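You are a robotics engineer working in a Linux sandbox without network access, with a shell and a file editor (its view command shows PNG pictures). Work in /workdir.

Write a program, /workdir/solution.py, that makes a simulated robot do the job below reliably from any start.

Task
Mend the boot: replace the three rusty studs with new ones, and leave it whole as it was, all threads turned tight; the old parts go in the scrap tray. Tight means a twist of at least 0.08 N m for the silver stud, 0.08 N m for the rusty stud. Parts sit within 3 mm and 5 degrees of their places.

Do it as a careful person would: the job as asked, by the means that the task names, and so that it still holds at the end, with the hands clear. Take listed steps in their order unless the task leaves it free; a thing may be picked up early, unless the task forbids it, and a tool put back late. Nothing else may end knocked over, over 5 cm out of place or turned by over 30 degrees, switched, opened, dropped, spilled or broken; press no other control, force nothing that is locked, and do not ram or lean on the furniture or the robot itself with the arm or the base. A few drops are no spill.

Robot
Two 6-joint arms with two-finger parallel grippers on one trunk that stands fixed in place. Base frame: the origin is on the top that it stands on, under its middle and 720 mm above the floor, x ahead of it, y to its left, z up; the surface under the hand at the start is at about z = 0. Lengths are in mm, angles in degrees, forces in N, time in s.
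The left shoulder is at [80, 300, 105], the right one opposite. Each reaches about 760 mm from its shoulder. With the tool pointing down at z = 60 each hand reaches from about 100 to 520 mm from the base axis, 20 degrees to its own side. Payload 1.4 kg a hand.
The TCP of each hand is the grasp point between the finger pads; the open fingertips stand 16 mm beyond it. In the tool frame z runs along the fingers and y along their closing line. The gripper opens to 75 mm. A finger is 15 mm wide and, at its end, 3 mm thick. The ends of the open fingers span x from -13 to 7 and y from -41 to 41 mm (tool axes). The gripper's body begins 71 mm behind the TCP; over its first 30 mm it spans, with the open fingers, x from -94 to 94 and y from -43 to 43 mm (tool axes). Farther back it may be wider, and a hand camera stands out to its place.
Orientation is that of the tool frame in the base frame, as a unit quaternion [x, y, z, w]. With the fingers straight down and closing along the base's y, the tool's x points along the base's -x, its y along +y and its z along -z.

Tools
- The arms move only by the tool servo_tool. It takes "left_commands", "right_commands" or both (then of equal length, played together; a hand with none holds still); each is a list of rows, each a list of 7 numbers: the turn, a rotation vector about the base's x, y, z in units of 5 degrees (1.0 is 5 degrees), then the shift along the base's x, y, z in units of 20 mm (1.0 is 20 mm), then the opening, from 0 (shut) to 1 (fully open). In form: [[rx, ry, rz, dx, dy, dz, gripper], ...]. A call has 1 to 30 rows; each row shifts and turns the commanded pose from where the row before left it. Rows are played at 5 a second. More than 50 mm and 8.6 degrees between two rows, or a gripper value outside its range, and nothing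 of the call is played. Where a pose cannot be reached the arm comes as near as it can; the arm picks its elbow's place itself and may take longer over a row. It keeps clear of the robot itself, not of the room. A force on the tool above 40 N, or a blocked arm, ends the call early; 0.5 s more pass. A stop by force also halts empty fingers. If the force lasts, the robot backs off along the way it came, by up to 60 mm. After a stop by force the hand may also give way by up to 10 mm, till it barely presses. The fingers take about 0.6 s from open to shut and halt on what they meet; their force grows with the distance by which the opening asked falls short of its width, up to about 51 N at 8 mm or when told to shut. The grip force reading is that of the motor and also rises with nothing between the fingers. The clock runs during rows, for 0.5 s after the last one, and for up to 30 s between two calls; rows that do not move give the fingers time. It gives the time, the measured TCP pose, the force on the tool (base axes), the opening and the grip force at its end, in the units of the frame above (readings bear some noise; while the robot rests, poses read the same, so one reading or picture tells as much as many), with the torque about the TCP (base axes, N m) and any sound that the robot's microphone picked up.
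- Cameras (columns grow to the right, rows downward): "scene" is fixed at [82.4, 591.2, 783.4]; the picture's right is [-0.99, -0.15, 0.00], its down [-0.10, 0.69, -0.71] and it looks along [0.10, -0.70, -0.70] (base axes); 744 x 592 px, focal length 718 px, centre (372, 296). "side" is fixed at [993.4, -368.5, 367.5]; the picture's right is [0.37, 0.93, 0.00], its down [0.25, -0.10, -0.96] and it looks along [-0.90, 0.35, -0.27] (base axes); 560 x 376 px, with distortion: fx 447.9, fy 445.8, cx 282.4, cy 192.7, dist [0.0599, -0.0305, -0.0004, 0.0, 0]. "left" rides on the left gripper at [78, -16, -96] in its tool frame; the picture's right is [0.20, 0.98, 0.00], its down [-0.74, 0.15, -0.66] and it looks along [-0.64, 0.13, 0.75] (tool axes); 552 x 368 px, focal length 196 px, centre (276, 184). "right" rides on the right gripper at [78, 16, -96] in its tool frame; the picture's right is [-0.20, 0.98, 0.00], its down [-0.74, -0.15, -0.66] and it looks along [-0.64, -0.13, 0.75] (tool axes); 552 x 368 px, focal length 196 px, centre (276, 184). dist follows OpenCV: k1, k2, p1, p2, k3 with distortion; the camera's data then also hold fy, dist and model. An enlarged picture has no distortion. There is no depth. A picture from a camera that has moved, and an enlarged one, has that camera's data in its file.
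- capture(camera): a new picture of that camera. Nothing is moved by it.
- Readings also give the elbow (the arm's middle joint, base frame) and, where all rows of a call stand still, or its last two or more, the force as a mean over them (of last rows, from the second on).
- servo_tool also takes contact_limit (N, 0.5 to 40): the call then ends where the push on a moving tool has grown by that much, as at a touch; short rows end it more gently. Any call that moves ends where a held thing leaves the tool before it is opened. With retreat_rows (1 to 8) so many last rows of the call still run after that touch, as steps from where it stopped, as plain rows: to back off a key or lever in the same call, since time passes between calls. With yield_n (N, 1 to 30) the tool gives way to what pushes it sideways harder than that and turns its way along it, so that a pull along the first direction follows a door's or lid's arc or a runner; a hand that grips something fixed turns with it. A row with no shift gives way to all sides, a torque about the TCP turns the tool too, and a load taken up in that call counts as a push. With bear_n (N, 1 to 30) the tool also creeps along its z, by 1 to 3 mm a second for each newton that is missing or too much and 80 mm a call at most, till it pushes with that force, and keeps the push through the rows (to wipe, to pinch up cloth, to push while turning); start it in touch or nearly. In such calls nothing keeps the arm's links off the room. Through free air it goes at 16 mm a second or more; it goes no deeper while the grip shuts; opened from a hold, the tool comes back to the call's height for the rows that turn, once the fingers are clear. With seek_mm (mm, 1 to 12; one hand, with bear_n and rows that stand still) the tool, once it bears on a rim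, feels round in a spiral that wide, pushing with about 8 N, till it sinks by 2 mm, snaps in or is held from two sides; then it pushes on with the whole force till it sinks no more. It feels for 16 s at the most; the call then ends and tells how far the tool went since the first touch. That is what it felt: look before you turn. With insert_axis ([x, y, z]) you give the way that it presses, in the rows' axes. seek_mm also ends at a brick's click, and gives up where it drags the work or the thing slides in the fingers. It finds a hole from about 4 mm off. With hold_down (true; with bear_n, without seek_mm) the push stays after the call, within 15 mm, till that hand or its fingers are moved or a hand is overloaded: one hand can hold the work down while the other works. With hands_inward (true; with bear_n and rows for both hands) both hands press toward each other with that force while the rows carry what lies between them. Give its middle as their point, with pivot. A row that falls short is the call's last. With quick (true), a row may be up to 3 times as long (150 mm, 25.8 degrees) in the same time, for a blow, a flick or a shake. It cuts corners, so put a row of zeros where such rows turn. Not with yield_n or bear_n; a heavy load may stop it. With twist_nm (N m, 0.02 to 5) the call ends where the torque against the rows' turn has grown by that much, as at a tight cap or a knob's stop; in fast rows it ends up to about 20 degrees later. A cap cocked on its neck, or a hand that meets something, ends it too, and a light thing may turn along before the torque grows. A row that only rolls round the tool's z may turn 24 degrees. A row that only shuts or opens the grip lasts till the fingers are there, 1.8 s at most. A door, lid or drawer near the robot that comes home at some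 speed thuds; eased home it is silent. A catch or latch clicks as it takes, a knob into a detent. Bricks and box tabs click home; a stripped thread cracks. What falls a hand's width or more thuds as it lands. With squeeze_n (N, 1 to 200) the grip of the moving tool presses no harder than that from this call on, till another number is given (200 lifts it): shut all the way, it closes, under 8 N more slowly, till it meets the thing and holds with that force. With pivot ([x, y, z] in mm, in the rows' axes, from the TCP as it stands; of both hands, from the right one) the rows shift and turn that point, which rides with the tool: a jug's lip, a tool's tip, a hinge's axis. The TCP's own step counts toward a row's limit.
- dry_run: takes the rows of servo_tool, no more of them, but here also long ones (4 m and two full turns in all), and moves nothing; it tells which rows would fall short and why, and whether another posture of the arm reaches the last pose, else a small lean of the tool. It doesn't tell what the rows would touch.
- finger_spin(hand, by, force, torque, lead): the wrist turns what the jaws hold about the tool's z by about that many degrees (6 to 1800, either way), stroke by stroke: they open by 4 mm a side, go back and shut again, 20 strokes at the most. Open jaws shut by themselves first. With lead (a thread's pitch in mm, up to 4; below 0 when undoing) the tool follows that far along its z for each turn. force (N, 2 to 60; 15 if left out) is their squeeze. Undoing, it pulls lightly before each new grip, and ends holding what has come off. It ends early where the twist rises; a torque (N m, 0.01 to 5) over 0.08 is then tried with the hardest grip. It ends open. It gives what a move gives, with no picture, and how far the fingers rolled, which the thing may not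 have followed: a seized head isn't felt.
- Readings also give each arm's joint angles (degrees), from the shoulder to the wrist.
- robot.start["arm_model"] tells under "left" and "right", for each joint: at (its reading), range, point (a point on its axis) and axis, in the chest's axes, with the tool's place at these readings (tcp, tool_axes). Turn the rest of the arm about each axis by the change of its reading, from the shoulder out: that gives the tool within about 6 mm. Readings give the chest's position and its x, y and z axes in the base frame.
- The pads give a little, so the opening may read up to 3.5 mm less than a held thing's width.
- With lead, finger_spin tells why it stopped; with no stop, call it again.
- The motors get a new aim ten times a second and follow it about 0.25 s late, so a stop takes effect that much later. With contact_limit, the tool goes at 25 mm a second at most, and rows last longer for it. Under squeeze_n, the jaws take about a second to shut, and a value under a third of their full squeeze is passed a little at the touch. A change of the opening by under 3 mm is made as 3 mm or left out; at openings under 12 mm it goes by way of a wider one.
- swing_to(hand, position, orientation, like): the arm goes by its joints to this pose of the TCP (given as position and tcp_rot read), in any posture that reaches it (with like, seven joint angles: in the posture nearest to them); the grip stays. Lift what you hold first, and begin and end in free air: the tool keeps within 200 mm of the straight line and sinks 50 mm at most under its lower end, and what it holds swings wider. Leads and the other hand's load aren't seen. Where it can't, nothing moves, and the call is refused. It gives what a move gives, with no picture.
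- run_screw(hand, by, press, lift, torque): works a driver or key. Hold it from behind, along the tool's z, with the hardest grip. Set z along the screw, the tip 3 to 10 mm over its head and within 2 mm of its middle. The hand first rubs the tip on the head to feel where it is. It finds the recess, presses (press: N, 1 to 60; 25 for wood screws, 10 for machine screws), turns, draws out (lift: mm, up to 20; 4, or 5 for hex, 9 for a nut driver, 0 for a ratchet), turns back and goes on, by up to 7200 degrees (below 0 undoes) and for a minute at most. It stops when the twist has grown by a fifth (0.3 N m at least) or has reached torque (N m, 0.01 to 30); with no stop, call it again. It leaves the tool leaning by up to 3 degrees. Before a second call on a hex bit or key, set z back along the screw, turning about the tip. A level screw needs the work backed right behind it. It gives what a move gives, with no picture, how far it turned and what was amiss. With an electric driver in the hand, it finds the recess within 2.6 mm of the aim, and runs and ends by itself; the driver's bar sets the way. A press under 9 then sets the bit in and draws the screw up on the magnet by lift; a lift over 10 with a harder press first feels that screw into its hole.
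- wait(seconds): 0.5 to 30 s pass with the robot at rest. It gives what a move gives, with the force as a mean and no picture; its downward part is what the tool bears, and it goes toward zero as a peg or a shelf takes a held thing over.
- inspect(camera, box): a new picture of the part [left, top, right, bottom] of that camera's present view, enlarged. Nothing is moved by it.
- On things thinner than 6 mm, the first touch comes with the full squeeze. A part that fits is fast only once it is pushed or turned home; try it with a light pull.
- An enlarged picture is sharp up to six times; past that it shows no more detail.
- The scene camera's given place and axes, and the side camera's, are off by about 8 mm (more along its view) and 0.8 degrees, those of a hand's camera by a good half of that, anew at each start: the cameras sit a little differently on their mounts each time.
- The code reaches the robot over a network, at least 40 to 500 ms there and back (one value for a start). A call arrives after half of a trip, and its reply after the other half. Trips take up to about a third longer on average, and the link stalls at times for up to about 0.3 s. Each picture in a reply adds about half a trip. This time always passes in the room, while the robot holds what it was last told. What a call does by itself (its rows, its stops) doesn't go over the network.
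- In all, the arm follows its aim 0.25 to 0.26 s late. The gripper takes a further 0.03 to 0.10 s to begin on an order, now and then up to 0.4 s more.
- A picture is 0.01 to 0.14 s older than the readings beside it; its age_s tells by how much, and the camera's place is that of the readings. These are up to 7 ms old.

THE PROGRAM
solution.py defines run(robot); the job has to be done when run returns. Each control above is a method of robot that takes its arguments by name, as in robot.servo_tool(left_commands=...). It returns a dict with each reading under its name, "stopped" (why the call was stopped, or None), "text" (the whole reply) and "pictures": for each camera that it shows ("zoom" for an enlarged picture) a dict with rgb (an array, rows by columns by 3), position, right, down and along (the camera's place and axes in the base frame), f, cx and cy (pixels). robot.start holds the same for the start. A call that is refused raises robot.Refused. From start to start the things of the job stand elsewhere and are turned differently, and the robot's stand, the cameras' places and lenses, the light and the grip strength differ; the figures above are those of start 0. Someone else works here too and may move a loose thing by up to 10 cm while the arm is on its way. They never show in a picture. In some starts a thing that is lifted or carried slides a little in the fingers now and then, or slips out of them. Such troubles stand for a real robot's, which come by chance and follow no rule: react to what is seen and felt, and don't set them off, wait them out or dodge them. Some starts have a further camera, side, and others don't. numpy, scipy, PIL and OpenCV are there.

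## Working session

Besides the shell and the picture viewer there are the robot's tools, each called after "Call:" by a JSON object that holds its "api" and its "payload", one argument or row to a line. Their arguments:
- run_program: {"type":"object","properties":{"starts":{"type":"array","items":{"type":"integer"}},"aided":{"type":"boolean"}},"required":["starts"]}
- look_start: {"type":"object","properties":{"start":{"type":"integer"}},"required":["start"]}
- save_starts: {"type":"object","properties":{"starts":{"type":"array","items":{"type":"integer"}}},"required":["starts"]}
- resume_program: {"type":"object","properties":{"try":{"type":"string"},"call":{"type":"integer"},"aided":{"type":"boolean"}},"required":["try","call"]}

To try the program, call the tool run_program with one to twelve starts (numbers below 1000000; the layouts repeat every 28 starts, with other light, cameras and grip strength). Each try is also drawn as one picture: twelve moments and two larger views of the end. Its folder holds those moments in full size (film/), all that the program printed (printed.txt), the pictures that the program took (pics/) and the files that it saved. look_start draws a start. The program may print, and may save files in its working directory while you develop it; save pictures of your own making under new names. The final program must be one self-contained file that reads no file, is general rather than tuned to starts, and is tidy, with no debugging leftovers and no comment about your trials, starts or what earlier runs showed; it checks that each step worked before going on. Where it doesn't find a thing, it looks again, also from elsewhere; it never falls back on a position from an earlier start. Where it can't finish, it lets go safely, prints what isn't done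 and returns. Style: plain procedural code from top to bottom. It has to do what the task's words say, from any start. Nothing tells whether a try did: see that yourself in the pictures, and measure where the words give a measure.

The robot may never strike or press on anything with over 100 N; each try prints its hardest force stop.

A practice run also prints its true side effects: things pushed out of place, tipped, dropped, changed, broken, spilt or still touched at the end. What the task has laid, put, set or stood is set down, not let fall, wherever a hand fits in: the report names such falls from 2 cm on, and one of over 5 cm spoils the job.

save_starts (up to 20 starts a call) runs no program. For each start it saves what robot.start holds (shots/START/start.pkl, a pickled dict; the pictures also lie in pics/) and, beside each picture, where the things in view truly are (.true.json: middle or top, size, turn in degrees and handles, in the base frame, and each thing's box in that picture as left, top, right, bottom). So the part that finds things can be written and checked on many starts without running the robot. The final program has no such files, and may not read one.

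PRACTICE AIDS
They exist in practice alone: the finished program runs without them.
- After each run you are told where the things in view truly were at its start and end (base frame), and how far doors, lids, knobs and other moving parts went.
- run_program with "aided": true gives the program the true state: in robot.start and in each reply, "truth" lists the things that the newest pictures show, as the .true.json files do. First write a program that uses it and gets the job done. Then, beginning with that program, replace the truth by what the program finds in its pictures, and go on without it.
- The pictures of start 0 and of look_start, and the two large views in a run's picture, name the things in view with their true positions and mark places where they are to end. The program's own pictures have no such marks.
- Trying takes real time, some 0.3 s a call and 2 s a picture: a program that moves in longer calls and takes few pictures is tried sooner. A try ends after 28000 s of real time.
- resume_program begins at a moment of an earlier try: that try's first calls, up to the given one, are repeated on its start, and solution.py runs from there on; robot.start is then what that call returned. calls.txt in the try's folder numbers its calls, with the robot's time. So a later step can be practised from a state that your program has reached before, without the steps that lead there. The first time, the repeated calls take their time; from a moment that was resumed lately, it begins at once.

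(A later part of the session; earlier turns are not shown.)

Call:
{"api": "run_program", "payload": {
  "starts": [423,426,429,430],
  "aided": true
}}

```text
start 423: the program ran to its end; ended at 619 s after 278 calls; force stops 0; side effects: none; picture: runs/037_start423/film.png
truly, at the start (base frame, mm): football boot middle [196.0, 57.0, 57.0], turned -86.0 degrees; silver stud middle [232.0, -287.0, 9.0], turned 91.0 degrees; silver stud middle [212.0, 157.0, 120.0], turned -86.0 degrees; silver stud middle [168.0, 31.0, 120.0], turned -86.0 degrees; silver stud middle [228.0, -115.0, 9.0], turned -60.0 degrees; silver stud middle [340.0, -369.0, 9.0], turned 179.0 degrees; silver stud middle [227.0, -22.0, 120.0], turned -86.0 degrees; rusty stud middle [169.0, 154.0, 120.0], turned -86.0 degrees; rusty stud middle [228.0, 35.0, 120.0], turned -86.0 degrees; rusty stud middle [175.0, -26.0, 120.0], turned -86.0 degrees; scrap tray top [430.0, -236.0, 12.0], turned -88.0 degrees; black right sandal middle [416.0, 360.0, 40.0], turned 136.0 degrees; scrap tray middle [430.0, -236.0, 19.0], turned -88.0 degrees; stud board middle [390.0, -237.0, 9.0], turned -88.0 degrees; pale blue toothbrush middle [415.0, 191.0, 7.0], turned 95.0 degrees; cream brush cup middle [310.0, -470.0, 48.0], turned -90.0 degrees
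truly, at the end (base frame, mm): football boot middle [153.0, 29.0, 57.0], turned -110.0 degrees; silver stud middle [191.0, -57.0, 9.0], turned 108.0 degrees; silver stud middle [207.0, 114.0, 120.0], turned -110.0 degrees; silver stud middle [117.0, 16.0, 120.0], turned -110.0 degrees; silver stud middle [228.0, -115.0, 9.0], turned -60.0 degrees; silver stud middle [214.0, -74.0, 9.0], turned 155.0 degrees; silver stud middle [150.0, -57.0, 120.0], turned -110.0 degrees; rusty stud middle [166.0, 129.0, 120.0], turned -110.0 degrees; rusty stud middle [173.0, -4.0, 120.0], turned -110.0 degrees; rusty stud middle [101.0, -39.0, 120.0], turned -110.0 degrees; scrap tray top [430.0, -236.0, 12.0], turned -88.0 degrees; cream brush cup middle [310.0, -470.0, 48.0], turned -90.0 degrees; stud board middle [390.0, -237.0, 9.0], turned -88.0 degrees; black right sandal middle [416.0, 360.0, 40.0], turned 136.0 degrees; scrap tray middle [430.0, -236.0, 19.0], turned -88.0 degrees; sponge middle [450.0, -510.0, 16.0]
truly, parts that move: steel pump dish slides from 0 (shut) to 6 (open) mm: -0 at the start, -0 to -0 on the way, -0 at the end
['FAIL3', 'x']

start 426: the program ran to its end; ended at 411 s after 223 calls; force stops 0; side effects: none; picture: runs/037_start426/film.png
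truly, at the start (base frame, mm): football boot middle [225.0, 54.0, 57.0], turned -95.0 degrees; silver stud middle [218.0, -122.0, 9.0], turned 167.0 degrees; silver stud middle [255.0, 150.0, 120.0], turned -95.0 degrees; silver stud middle [193.0, 32.0, 120.0], turned -95.0 degrees; silver stud middle [204.0, -215.0, 9.0], turned -77.0 degrees; silver stud middle [264.0, -378.0, 9.0], turned 28.0 degrees; silver stud middle [243.0, -29.0, 120.0], turned -95.0 degrees; rusty stud middle [212.0, 154.0, 120.0], turned -95.0 degrees; rusty stud middle [252.0, 27.0, 120.0], turned -95.0 degrees; rusty stud middle [191.0, -25.0, 120.0], turned -95.0 degrees; scrap tray top [427.0, -214.0, 12.0], turned -81.0 degrees; black right sandal middle [416.0, 360.0, 40.0], turned 136.0 degrees; scrap tray middle [427.0, -214.0, 19.0], turned -81.0 degrees; stud board middle [388.0, -220.0, 9.0], turned -81.0 degrees; pale blue toothbrush middle [415.0, 191.0, 7.0], turned 95.0 degrees; cream brush cup middle [310.0, -470.0, 48.0], turned -90.0 degrees
truly, at the end (base frame, mm): football boot middle [155.0, 13.0, 57.0], turned -118.0 degrees; silver stud middle [320.0, -293.0, 27.0], turned -140.0 degrees; silver stud middle [220.0, 90.0, 120.0], turned -118.0 degrees; silver stud middle [117.0, 5.0, 120.0], turned -118.0 degrees; silver stud middle [204.0, -215.0, 9.0], turned -77.0 degrees; silver stud middle [217.0, -102.0, 9.0], turned -179.0 degrees; silver stud middle [139.0, -71.0, 120.0], turned -110.0 degrees; rusty stud middle [182.0, 110.0, 120.0], turned -118.0 degrees; rusty stud middle [170.0, -23.0, 120.0], turned -112.0 degrees; rusty stud middle [93.0, -47.0, 120.0], turned -118.0 degrees; scrap tray top [427.0, -214.0, 12.0], turned -81.0 degrees; cream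 brush cup middle [310.0, -470.0, 48.0], turned -90.0 degrees; black right sandal middle [416.0, 360.0, 40.0], turned 136.0 degrees; stud board middle [388.0, -220.0, 9.0], turned -81.0 degrees; scrap tray middle [427.0, -214.0, 19.0], turned -81.0 degrees; sponge middle [450.0, -510.0, 16.0]
truly, parts that move: steel pump dish slides from 0 (shut) to 6 (open) mm: -0 at the start, -0 to -0 on the way, -0 at the end
['ok0', 'x']

start 429: the program ran to its end; ended at 603 s after 318 calls; force stops 0; side effects: none; picture: runs/037_start429/film.png
truly, at the start (base frame, mm): football boot middle [223.0, 47.0, 57.0], turned -81.0 degrees; silver stud middle [307.0, -102.0, 9.0], turned -96.0 degrees; silver stud middle [229.0, 147.0, 120.0], turned -81.0 degrees; silver stud middle [198.0, 18.0, 120.0], turned -81.0 degrees; silver stud middle [235.0, -109.0, 9.0], turned -121.0 degrees; silver stud middle [280.0, -387.0, 9.0], turned -4.0 degrees; silver stud middle [262.0, -29.0, 120.0], turned -81.0 degrees; rusty stud middle [186.0, 140.0, 120.0], turned -81.0 degrees; rusty stud middle [257.0, 28.0, 120.0], turned -81.0 degrees; rusty stud middle [211.0, -38.0, 120.0], turned -81.0 degrees; scrap tray top [412.0, -237.0, 12.0], turned -97.0 degrees; black right sandal middle [416.0, 360.0, 40.0], turned 136.0 degrees; scrap tray middle [412.0, -237.0, 19.0], turned -97.0 degrees; stud board middle [373.0, -232.0, 9.0], turned -97.0 degrees; pale blue toothbrush middle [415.0, 191.0, 7.0], turned 95.0 degrees; cream brush cup middle [310.0, -470.0, 48.0], turned -90.0 degrees
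truly, at the end (base frame, mm): football boot middle [198.0, -15.0, 57.0], turned -82.0 degrees; silver stud middle [153.0, -438.0, 9.0], turned -17.0 degrees; silver stud middle [205.0, 86.0, 120.0], turned -82.0 degrees; silver stud middle [171.0, -43.0, 120.0], turned -82.0 degrees; silver stud middle [228.0, -427.0, 9.0], turned 99.0 degrees; silver stud middle [263.0, -98.0, 9.0], turned -2.0 degrees; silver stud middle [235.0, -92.0, 120.0], turned -82.0 degrees; rusty stud middle [162.0, 80.0, 120.0], turned -82.0 degrees; rusty stud middle [231.0, -35.0, 120.0], turned -82.0 degrees; rusty stud middle [183.0, -99.0, 120.0], turned -82.0 degrees; scrap tray top [412.0, -237.0, 12.0], turned -97.0 degrees; cream brush cup middle [310.0, -470.0, 48.0], turned -90.0 degrees; stud board middle [373.0, -232.0, 9.0], turned -97.0 degrees; black right sandal middle [416.0, 360.0, 40.0], turned 136.0 degrees; scrap tray middle [412.0, -237.0, 19.0], turned -97.0 degrees; sponge middle [450.0, -510.0, 16.0]
['ok0', 'ok0']

start 430: the program ran to its end; ended at 1095 s after 453 calls; force stops 0; side effects: none; picture: runs/037_start430/film.png
truly, at the start (base frame, mm): football boot middle [194.0, 32.0, 57.0], turned -69.0 degrees; silver stud middle [190.0, -395.0, 9.0], turned -66.0 degrees; silver stud middle [179.0, 132.0, 120.0], turned -69.0 degrees; silver stud middle [175.0, -2.0, 120.0], turned -69.0 degrees; silver stud middle [213.0, -152.0, 17.0], turned -88.0 degrees; silver stud middle [310.0, -107.0, 9.0], turned -2.0 degrees; silver stud middle [247.0, -35.0, 120.0], turned -69.0 degrees; rusty stud middle [139.0, 116.0, 120.0], turned -69.0 degrees; rusty stud middle [231.0, 20.0, 120.0], turned -69.0 degrees; rusty stud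 middle [199.0, -53.0, 120.0], turned -69.0 degrees; scrap tray top [327.0, -253.0, 12.0], turned -95.0 degrees; black right sandal middle [366.0, 360.0, 40.0], turned 136.0 degrees; scrap tray middle [327.0, -253.0, 19.0], turned -95.0 degrees; pale blue toothbrush middle [365.0, 191.0, 7.0], turned 95.0 degrees; black sandal sole middle [503.0, -286.0, 15.0], turned -91.0 degrees; stud board middle [288.0, -250.0, 9.0], turned -95.0 degrees
truly, at the end (base frame, mm): football boot middle [153.0, -42.0, 57.0], turned -93.0 degrees; silver stud middle [185.0, -469.0, 9.0], turned -99.0 degrees; silver stud middle [181.0, 55.0, 120.0], turned -93.0 degrees; silver stud middle [122.0, -65.0, 120.0], turned -93.0 degrees; silver stud middle [213.0, -152.0, 17.0], turned -88.0 degrees; silver stud middle [310.0, -107.0, 9.0], turned -2.0 degrees; silver stud middle [174.0, -125.0, 120.0], turned -93.0 degrees; rusty stud middle [138.0, 57.0, 120.0], turned -93.0 degrees; rusty stud middle [182.0, -68.0, 120.0], turned -93.0 degrees; rusty stud middle [122.0, -122.0, 120.0], turned -93.0 degrees; scrap tray top [327.0, -253.0, 12.0], turned -95.0 degrees; scrap tray middle [327.0, -253.0, 19.0], turned -95.0 degrees; stud board middle [288.0, -250.0, 9.0], turned -95.0 degrees; cream brush cup middle [260.0, -470.0, 48.0], turned -90.0 degrees; black right sandal middle [366.0, 360.0, 40.0], turned 136.0 degrees; sponge middle [400.0, -510.0, 16.0]
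truly, parts that move: steel pump dish slides from 0 (shut) to 6 (open) mm: -0 at the start, -0 to -0 on the way, -0 at the end
['FAIL3', 'ok0']
```

```bash
cd /workdir/runs; for d in 037_start42{3,6} 037_start430; do echo == $d; grep -E "PRINT|BOOT|STOP|ODD|SOUND|CRAMPED|turn_needed.*= [-1-9N]|RESULT" $d/log.txt | sed 's/  */ /g; s/predicted.*TRUE//; s/turn_needed({\(p=[^ ]*\).*})/need \1/; s/, 57.0//' | cut -c1-80 | sed -n 3,22p | tr '\n' ';'; echo; done
```

```text
== 037_start423
 15 39 BOOT  ([196.0, 57.0], -86.0, 0); 26 70 BOOT  ([167.0, 52.0], -105.0, 0); 40 102 BOOT  ([161.0, 51.0], -111.0, 0); 74 156 BOOT  ([161.0, 51.0], -111.0, 0); 86 187 BOOT  ([188.0, 34.0], -89.0, 0); 86 187 CRAMPED [201.2 -68.4 8.4] sole -32; 91 192 need p=[204.3,-65.9,3.4] = None cpu8; 127 287 PRINT get: no loose new stud is to be seen where it can be gripped; 130 292 need p=[203.8,-62.3,7.3] = None cpu8; 167 385 PRINT get: no loose new stud is to be seen where it can be gripped; 170 389 need p=[202.9,-62.8,8.5] = None cpu8; 213 493 PRINT get: no loose new stud is to be seen where it can be gripped; 213 493 RESULT False 3; 215 498 BOOT  ([188.0, 34.0], -89.0, 0); 217 500 BOOT  ([188.0, 34.0], -89.0, 0); 228 527 BOOT  ([163.0, 29.0], -103.0, 0); 243 561 BOOT  ([153.0, 29.0], -110.0, 0); 275 612 BOOT  ([153.0, 29.0], -110.0, 0); 275 612 PRINT turn_boot: the boot's toe is out of reach; 277 614 BOOT  ([153.0, 29.0], -110.0, 0);
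== 037_start426
 10 16 BOOT  ([225.0, 54.0], -95.0, 0); 18 40 BOOT  ([225.0, 54.0], -95.0, 0); 29 68 BOOT  ([189.0, 53.0], -114.0, 0); 39 84 BOOT  ([179.0, 54.0], -120.0, 0); 72 132 BOOT  ([179.0, 54.0], -120.0, 0); 84 160 BOOT  ([204.0, 32.0], -96.0, 0); 84 160 CRAMPED [247.2 -61.8 4.9] sole 5; 88 165 need p=[248.1,-69.1,10.0] = -19.00 cpu3; 88 165 need p=[248.1,-69.1,10.0] = -19.00 cpu3; 91 179 BOOT  ([204.0, 32.0], -96.0, 0); 102 203 BOOT  ([183.0, 29.0], -108.0, 0); 112 219 BOOT  ([175.0, 30.0], -112.0, 0); 129 246 RESULT True 0; 145 271 BOOT  ([175.0, 30.0], -112.0, 0); 159 302 BOOT  ([192.0, 15.0], -95.0, 0); 162 304 BOOT  ([192.0, 15.0], -95.0, 0); 173 329 BOOT  ([160.0, 13.0], -113.0, 0); 186 356 BOOT  ([155.0, 13.0], -118.0, 0); 220 406 BOOT  ([155.0, 13.0], -118.0, 0); 220 406 PRINT turn_boot: the boot's toe is out of reach;
== 037_start430
 13 27 BOOT  ([194.0, 32.0], -69.0, 0); 20 52 BOOT  ([194.0, 32.0], -69.0, 0); 32 87 BOOT  ([167.0, 16.0], -88.0, 0); 45 118 BOOT  ([162.0, 14.0], -92.0, 0); 79 182 BOOT  ([162.0, 14.0], -92.0, 0); 90 213 BOOT  ([182.0, 9.0], -76.0, 0); 102 243 BOOT  ([189.0, 8.0], -70.0, 0); 102 243 CRAMPED [243. -79.9 7.6] sole 4; 107 250 need p=[246.4,-68.4,14.6] = -13.00 cpu2; 107 250 need p=[246.4,-68.4,14.6] = -13.00 cpu2; 109 262 BOOT  ([189.0, 8.0], -70.0, 0); 121 294 BOOT  ([180.0, 1.0], -77.0, 0); 132 317 BOOT  ([177.0, -1.0], -79.0, 0); 173 422 PRINT get: no loose new stud is to be seen where it can be gripped; 215 528 PRINT get: no loose new stud is to be seen where it can be gripped; 257 631 PRINT get: no loose new stud is to be seen where it can be gripped; 257 631 RESULT False 3; 259 637 BOOT  ([177.0, -1.0], -79.0, 0); 270 664 BOOT  ([185.0, -2.0], -73.0, 0); 273 668 BOOT  ([185.0, -2.0], -73.0, 0);
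```

```bash
cd /workdir; ls; ls src dev | head -150; wc -l src/*
```

```text
__pycache__
dev
geo.py
mont.py
pics
runs
shots
solution.py
src
start0
tab.py
dev:
b.sh
bad0.pkl
bad0_0.pkl
bad1.pkl
bad1_0.pkl
ctl.py
cuppics.pkl
e1.py
e10.py
e11.py
e12.py
e13.py
e14.py
e15.py
e16.py
e17.py
e18.py
e19.py
e2.py
e20.py
e21.py
e22.py
e3.py
e4.py
e5.py
e6.py
e7.py
e8.py
e9.py
ed.py
flip.pkl
g.py
h.py
l.sh
lg.sh
lib.py
lying.pkl
lying2.pkl
mk.sh
o1.txt
o2.txt
old_x_exp.py
old_z_dev.py
p1.py
p10.py
p11.py
p12.py
p2.py
p3.py
p4.py
p5.py
p6.py
p7.py
p8.py
p9.py
probe_q.pkl
probe_s.pkl
sep.pkl
sheet.py
sight_021_start1.pkl
sight_021_start12.pkl
sight_021_start2.pkl
sight_021_start23.pkl
sight_021_start3.pkl
sight_021_start8.pkl
src_020
src_021
src_024
src_025
src_027
src_028
src_029
src_030
src_033
src_035
t1.py
t10.py
t11.py
t12.py
t13.py
t14.py
t15.py
t16.py
t17.py
t18.py
t19.py
t2.py
t20.py
t21.py
t22.py
t23.py
t24.py
t25.py
t26.py
t27.py
t28.py
t29.py
t3.py
t30.py
t31.py
t32.py
t4.py
t40.py
t41.py
t42.py
t43.py
t44.py
t45.py
t46.py
t47.py
t48.py
t49.py
t5.py
t50.py
t51.py
t52.py
t53.py
t54.py
t55.py
t56.py
t57.py
t58.py
t59.py
t6.py
t60.py
t61.py
t62.py
t63.py
t64.py
t65.py
t66.py
t67.py
t68.py
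t69.py
t7.py
t70.py
t71.py
t72.py
t73.py
t74.py
t75.py
t76.py
t8.py
t80.py
t81.py
t82.py
t83.py
t84.py
t85.py
  292 src/a_arm.py
  198 src/b_edges.py
  104 src/c_models.py
  201 src/d_sight.py
  150 src/e_ways.py
  226 src/f_finding.py
  165 src/g_turning.py
  376 src/h_carrying.py
  121 src/i_job.py
 1833 total
```

```bash
cd /workdir; diff -r dev/src_035 src
```

```text
diff -r dev/src_035/c_models.py src/c_models.py
16c16
< LAST_HALF, LAST_HEIGHT = np.array([133, 56]), 20.0      # of the plate that the boot stands on
---
> STAND_MIDDLE, STAND_HALF, STAND_HEIGHT = np.array([-23, 0]), np.array([104, 56]), 18.0      # of the plate that the boot stands on
diff -r dev/src_035/d_sight.py src/d_sight.py
141a142,147
> def doubt_anew(thing):
>     """Makes a thing's place as uncertain as at first."""
>     for slot in thing.get('slots', []):
>         STATE['spread'][slot] = STATE['spread'][:, slot] = FIRST_SPREAD[slot]
> 
> 
diff -r dev/src_035/e_ways.py src/e_ways.py
75c75
<         tall += seats + [(outside_sole(points) - 8, SOLE_HEIGHT), (outside_box(points, BOOT, 0, LAST_HALF), LAST_HEIGHT)]
---
>         tall += seats + [(outside_sole(points) - 8, SOLE_HEIGHT), (outside_box(points, BOOT, STAND_MIDDLE, STAND_HALF), STAND_HEIGHT)]
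diff -r dev/src_035/f_finding.py src/f_finding.py
27,28c27
<             for slot in thing.get('slots', []):
<                 STATE['spread'][slot] = STATE['spread'][:, slot] = FIRST_SPREAD[slot]
---
>             doubt_anew(thing)
159c158,159
<             if np.linalg.norm(stud['p'] - FEET['right']) > 140:     # any nearer, the arm would hide it
---
>             under_toe = outside_sole(stud['p']) < 10 and ground(stud['p']) == 0
>             if np.linalg.norm(stud['p'] - FEET['right']) > 140 and not under_toe:     # else the arm or the boot would hide it
167c167
<                 if best_grip(stud):
---
>                 if turn_needed(stud) is not None:
diff -r dev/src_035/h_carrying.py src/h_carrying.py
7a8
> PIVOT = np.array([-100, 0, 0])      # about which the boot turns when its toe is pushed sideways
104a106,168
> def turned_boot(turn):
>     """The boot's pose once its toe has been pushed round by so much."""
>     return dict(p=BOOT['p'] + (np.eye(3) - spin(turn)) @ BOOT['R'] @ PIVOT, R=spin(turn) @ BOOT['R'])
> 
> 
> def turn_needed(stud):
>     """By how much the boot has to be turned to leave room for a grip on a stud, if possible toward the robot. None if that is no help."""
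>     pose, inward = dict(BOOT), np.sign(np.cross(BOOT['p'], BOOT['R'][:, 0])[2])
>     for turn in inward * np.array([0, 8, 14, -8, 20, -14, -20]):
>         BOOT.update(turned_boot(turn))
>         fine = (turn == 0 or outside_box(np.zeros(3), BOOT, STAND_MIDDLE, STAND_HALF) > 2 * MAST_RADIUS) and best_grip(stud)
>         BOOT.update(pose)
>         if fine:
>             return turn + 5 * np.sign(turn)
> 
> 
> def push_to(place, R):
>     """Pushes the right fingertips to a place, aiming beyond it by as much as the arm gives way."""
>     lead = np.zeros(3)
>     while np.linalg.norm(lead) < 70:
>         move('right', place + lead - 16 * R[:, 2], R, speed=6, free=False)
>         p_now, R_now = tool('right')
>         error = place - p_now - 16 * R_now[:, 2]
>         if error @ unit(lead if lead.any() else error) < 4:
>             return
>         lead += unit(error) * min(20.0, np.linalg.norm(error))
> 
> 
> def turn_boot(yaw):
>     """Pushes the boot's toe sideways with the shut fingers until the boot points that way."""
>     for _ in range(4):
>         view_boot('right', 4)
>         turn = wrap(yaw - heading(BOOT['R'][:, 0]))
>         if abs(turn) < 4:
>             return
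>         beside, touching = (np.array([70, -np.sign(turn) * y, -17]) for y in (70, 50))
>         turns = [(lean / 20, facing(yaw - turn / 2 + flip, lean)) for flip in (0, 180) for lean in (0, 10, 20, 30)]
>         pose = choose('right', [(cost, BOOT['p'] + BOOT['R'] @ beside - 16 * R[:, 2], R, 0) for cost, R in turns], SOLE_HEIGHT)
>         if not pose:
>             raise Trouble("the boot's toe is out of reach")
>         p, R = pose[:2]
>         shut('right', 10)
>         travel('right', p + 45 * UP, R)
>         sight_boot('right')
>         move('right', BOOT['p'] + BOOT['R'] @ beside - 16 * R[:, 2], R, speed=8)
>         BOOT.update(turned_boot(turn))
>         doubt_anew(BOOT)
>         push_to(BOOT['p'] + BOOT['R'] @ touching, R)
>         move('right', tool('right')[0] + BOOT['R'] @ (beside - touching), R, speed=6, free=False)
>     raise Trouble('the boot did not turn')
> 
> 
> def fetch(rusty):
>     """Finds a loose stud and picks it up, after turning the boot's toe aside if that is in the way."""
>     stud = find_loose(rusty)
>     turn = turn_needed(stud)
>     if turn:
>         STATE.setdefault('first yaw', heading(BOOT['R'][:, 0]))
>         turn_boot(STATE['first yaw'] + np.clip(wrap(heading(BOOT['R'][:, 0]) + turn - STATE['first yaw']), -28, 28))
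>         stud = find_loose(rusty)
>     pick_up(stud)
> 
> 
139c203
<     places = [p for p in places if outside_box(p, BOARD, 0, BOARD_HALF) > 25 and outside_box(p, BOOT, 0, LAST_HALF) > 60]
---
>     places = [p for p in places if outside_box(p, BOARD, 0, BOARD_HALF) > 25 and outside_sole(p) > 72]
diff -r dev/src_035/i_job.py src/i_job.py
44c44
<             pick_up(find_loose(rusty=True))
---
>             fetch(rusty=True)
55c55
<             pick_up(find_loose(rusty=False))
---
>             fetch(rusty=False)
107a108,109
>     if 'first yaw' in STATE and not attempt(turn_boot, STATE['first yaw']):
>         undone.append('the boot is not turned back')
```

```bash
cd /workdir; cat src/a_arm.py
```

```text
"""Replaces the three rusty studs of a football boot that stands sole up.

Things are found by fitting the edges of their shapes to the hand cameras' pictures; each sighting of the boot also corrects
the arm's readings. The rusty studs are undone in strokes and laid in the scrap tray. Each new stud is then fetched, stood
in its hole and turned home. Every step is checked, and begun again where it didn't work. Lengths are in mm, angles in degrees.
"""
import functools
import itertools

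import cv2
import numpy as np
from scipy.optimize import least_squares
from scipy.spatial.transform import Rotation

STATE = {}
ARM = {'left': {'slots': np.arange(12)}, 'right': {'slots': np.arange(12, 24)}}


class Trouble(Exception):
    """A step didn't work and has to be begun again."""


# ---------------------------------------------------------------- geometry

UP = np.array([0.0, 0.0, 1.0])
DOWN = np.diag([-1.0, 1.0, -1.0])


def unit(v):
    v = np.asarray(v, float)
    return v / (np.linalg.norm(v) + 1e-12)


def rot(degrees):
    """Rotation matrix of a rotation vector."""
    return cv2.Rodrigues(np.radians(np.asarray(degrees, float)))[0]


def rotvec(R):
    return Rotation.from_matrix(R).as_rotvec(degrees=True)


def spin(yaw):
    return rot([0, 0, yaw])


def facing(yaw, lean=0.0):
    """Tool axes with the camera looking toward yaw, and the fingers leaning that way from straight down."""
    return spin(yaw) @ rot([0, -lean, 0]) @ DOWN


def heading(v):
    return float(np.degrees(np.arctan2(v[1], v[0])))


def wrap(angle, period=360):
    return (angle + period / 2) % period - period / 2


def turn_onto(a, b):
    """The least rotation that takes the direction a to b."""
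    axis = np.cross(unit(a), unit(b))
    return rot(unit(axis) * np.degrees(np.arctan2(np.linalg.norm(axis), unit(a) @ unit(b))))


# ---------------------------------------------------------------- arms

JOINTS = [0, 1, 3, 4, 5, 6]
WRIST = np.array([-45, 0, -167])                        # in tool axes
PLAY = np.array([0.28, 0.65, 0.6, 0.58, 0.47, 0.4])     # degrees by which friction makes each joint trail its aim


def call(name, **arguments):
    try:
        reply = getattr(STATE['robot'], name)(**arguments)
    except STATE['robot'].Refused as refusal:
        raise Trouble(f'{name} was refused: {refusal}') from None
    if 'time' in reply:
        STATE['reading'] = reply
    return reply


def reading(hand, name):
    return STATE['reading'][f'{hand}_{name}']


def read_pose(hand):
    return np.array(reading(hand, 'position')), Rotation.from_quat(reading(hand, 'tcp_rot')).as_matrix()


def set_up_arm(hand):
    start = STATE['reading']
    model = {key: np.array(value, float) for key, value in start['arm_model'][hand].items()}
    ARM[hand].update(model=model, chest=np.array(start['chest position']), limits=model['range'][JOINTS] + [1.2, -1.2],
                     aim=read_pose(hand), sag=np.zeros(6), opening=1.0,
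                     offsets=np.zeros(6), shift=np.zeros(3), twist=np.eye(3), parked=False)
    ARM[hand]['sighted at'] = joints(hand)


def forward(hand, q):
    """Tool pose and Jacobian (per degree) at the joint angles q."""
    model = ARM[hand]['model']
    R, t, axes, points = np.eye(3), ARM[hand]['chest'], np.zeros((6, 3)), np.zeros((6, 3))
    for i, j in enumerate(JOINTS):
        axes[i], points[i] = R @ unit(model['axis'][j]), R @ model['point'][j] + t
        T = rot(axes[i] * (q[i] - model['at'][j]))
        R, t = T @ R, T @ (t - points[i]) + points[i]
    p = R @ model['tcp'] + t
    return p, R @ model['tool_axes'].T, np.vstack([np.radians(np.cross(axes, p - points)).T, axes.T])


def inverse(hand, p, R, q):
    """Joint angles near q for a tool pose; NaN where there are none."""
    q = np.array(q, float)
    for _ in range(30):
        p_now, R_now, J = forward(hand, q)
        error = np.r_[p - p_now, rotvec(R @ R_now.T)]
        if np.abs(error).max() < 0.01:
            return q
        step = np.linalg.solve(J.T @ J + 1e-4 * np.eye(6), J.T @ error)
        q += step * min(1.0, 25 / np.abs(step).max())
    return np.full(6, np.nan)


def joints(hand):
    q = np.array(reading(hand, 'joint angles'))[JOINTS]
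    fine = inverse(hand, *read_pose(hand), q)
    return fine if np.abs(fine - q).max() < 1 else q


def tool(hand, q=None):
    """Where the tool is believed to be truly: the readings with the corrections found by sight."""
    arm = ARM[hand]
    p, R, _ = forward(hand, (joints(hand) if q is None else q) + arm['offsets'])
    return p + arm['shift'], arm['twist'] @ R


def posture(hand, p, R):
    """Rough joint angles for a tool pose."""
    turn = bearing(hand, p + R @ WRIST)
    pitch, swing, roll = Rotation.from_matrix(spin(-turn) @ R @ DOWN).as_euler('YXZ', degrees=True)
    mirror = ARM[hand]['model']['axis'][0][2]
    return np.array([mirror * turn, 10, 105, 65 + pitch, 90 - mirror * swing, -mirror * roll])


def solve(hand, p, R, near=None):
    """Joint readings at which the tool truly has this pose."""
    arm = ARM[hand]
    near = posture(hand, p, R) if near is None else near
    return inverse(hand, p - arm['shift'], arm['twist'].T @ R, near + arm['offsets']) - arm['offsets']


def reaching(hand, p, R, near=None):
    """Joint readings for a pose. Where the joints' limits forbid it, the tool turns away by as little as will do."""
    def misfit(q):
        p_now, R_now = tool(hand, q)
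        return np.r_[p_now - p, 0.1 * rotvec(R_now @ R.T)]

    near = posture(hand, p, R) if near is None else near
    exact, limits = solve(hand, p, R, near), (ARM[hand]['limits'] + [0.5, -0.5]).T
    if leeway(hand, exact) > 0.5:
        return exact
    nearest = least_squares(misfit, np.clip(near, *limits), bounds=limits, method='dogbox', x_scale=10.0, ftol=1e-5, xtol=1e-5)
    if np.linalg.norm(nearest.fun[:3]) > 15:
        raise Trouble('a place is out of reach')
    return nearest.x


def leeway(hand, q):
    """Degrees left to the nearest joint limit."""
    limits = ARM[hand]['limits']
    return -180.0 if np.isnan(q).any() else min((q - limits[:, 0]).min(), (limits[:, 1] - q).min())


def bearing(hand, p):
    return heading(p - ARM[hand]['model']['point'][0])


def lag(hand):
    """Degrees by which the joints trail their aim."""
    now = joints(hand)
    return np.nan_to_num(inverse(hand, *ARM[hand]['aim'], now) - now)


def reset_aim(hand):
    """Makes the measured pose the commanded one, which is no longer known once the arm has had to give way."""
    ARM[hand].update(aim=read_pose(hand), sag=np.zeros(6))
    call('swing_to', hand=hand, position=reading(hand, 'position'), orientation=reading(hand, 'tcp_rot'),
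         like=reading(hand, 'joint angles'))


def send(hand, aims, rest=0, **options):
    """Plays the poses in aims as rows. Tells whether the twist that was watched for ended them."""
    arm = ARM[hand]
    aims = list(aims) + [aims[-1]] * rest
    for first in range(0, len(aims), 30):
        rows = []
        for p, R in aims[first:first + 30]:
            row = np.r_[rotvec(R @ arm['aim'][1].T) / 5, (p - arm['aim'][0]) / 20, arm['opening']]
            rows.append(np.round(row, 5).tolist())
            arm['aim'] = p, R
        reply = call('servo_tool', **{f'{hand}_commands': rows}, **options)
        if reply['stopped'] or 'now the measured' in reply['text']:
            arm['aim'] = read_pose(hand)
        elif 'out of reach' in reply['text']:
            reset_aim(hand)
            raise Trouble(f'the {hand} hand could not go where it was sent')
        if reply['stopped']:
            if 'twist_nm' in options and 'torque grew' in reply['stopped']:
                return True
            raise Trouble(reply['stopped'])
    return False


def follow(hand, path, speed=30.0, rate=7.5, free=True, share=0.9, **options):
    """Takes the joints along a path, each led by its play so that friction doesn't bend the way."""
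    arm, start = ARM[hand], joints(hand)
    limits = arm['limits']
    aims, before, lead = [arm['aim']], start, np.zeros(6)
    if rate > 8:
        options['quick'] = True
    for q in path:
        lead = np.where(np.abs(q - before) > 0.04, share * PLAY * np.sign(q - before), 0.7 * lead)
        p, R, _ = forward(hand, np.clip(q + lead + arm['sag'], *limits.T))
        p0, R0 = aims[-1]
        turn = rotvec(R @ R0.T)
        parts = int(max(np.linalg.norm(p - p0) / (speed + 12), np.linalg.norm(turn) / (rate + 3 if rate > 8 else 8.5))) + 1
        aims += [(p0 + (p - p0) * i / parts, rot(turn * i / parts) @ R0) for i in range(1, parts + 1)]
        before = q
    stopped = send(hand, aims[1:], **options)
    if free and not stopped:
        behind = lag(hand)
        moved = (np.abs(joints(hand) - start) > 0.25) & (np.abs(lead) == share * PLAY)
        sag = np.where(moved, 0.6 * arm['sag'] + 0.4 * (behind - lead / share), arm['sag'])
        arm['sag'] = np.clip(np.clip(sag, behind - PLAY, behind + PLAY), -1.2, 1.2)
    return stopped


def line(hand, p, R, speed=30.0, rate=7.0, start=None):
    """Joint path for a straight way to a pose."""
    q = joints(hand) if start is None else start
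    p0, R0 = tool(hand, q)
    turn = rotvec(R @ R0.T)
    count = int(max(np.linalg.norm(p - p0) / speed, np.linalg.norm(turn) / rate)) + 1
    path = []
    for i in range(1, count + 1):
        q = reaching(hand, p0 + (p - p0) * i / count, rot(turn * i / count) @ R0, q)
        path.append(q)
    return path


def move(hand, p, R, speed=30.0, rate=7.0, **options):
    follow(hand, line(hand, p, R, speed, rate), speed, rate, **options)


def between(hand, start, goal):
    """Joint path on which all joints move together."""
    poses = [forward(hand, start + (goal - start) * t) for t in np.linspace(0, 1, 21)]
    pace = max(max(np.linalg.norm(b[0] - a[0]) / 30, np.linalg.norm(rotvec(b[1] @ a[1].T)) / 12)
               for a, b in zip(poses, poses[1:]))
    return list(np.linspace(start, goal, int(20 * pace) + 2)[1:])


def settle(hand, p, R, point, within, tries):
    """Brings a point of the tool (tool axes) to p, with the tool about at R, by small steps of as few joints as will do."""
    for _ in range(tries):
        q = joints(hand)
        p_now, R_now = tool(hand, q)
        error = np.r_[p - p_now - R_now @ point, rotvec(R @ R_now.T)]
        if np.linalg.norm(error[:3]) < within and np.linalg.norm(error[3:]) < 2.5:
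            return
        J = forward(hand, q)[2]
        J[:3] += np.radians(np.cross(J[3:].T, R_now @ point)).T
        weight = np.array([1, 1, 1, 0.25, 0.25, 0.25])
        used = np.ones(6, bool)
        for _ in range(3):
            A = J * used * weight[:, None]
            step = np.linalg.solve(A.T @ A + 0.01 * np.eye(6), A.T @ (error * weight))
            used &= np.abs(step) > 0.07
        follow(hand, [q + 0.8 * step * used], share=0.7)


def open_to(hand, width):
    ARM[hand]['opening'] = min(1.0, width / 75)
    send(hand, [ARM[hand]['aim']], rest=1)


def shut(hand, squeeze):
    """Shuts the fingers and returns the width that they reach."""
    ARM[hand]['opening'] = 0.0
    send(hand, [ARM[hand]['aim']], rest=2, squeeze_n=squeeze)
    return reading(hand, 'grip_width')
```

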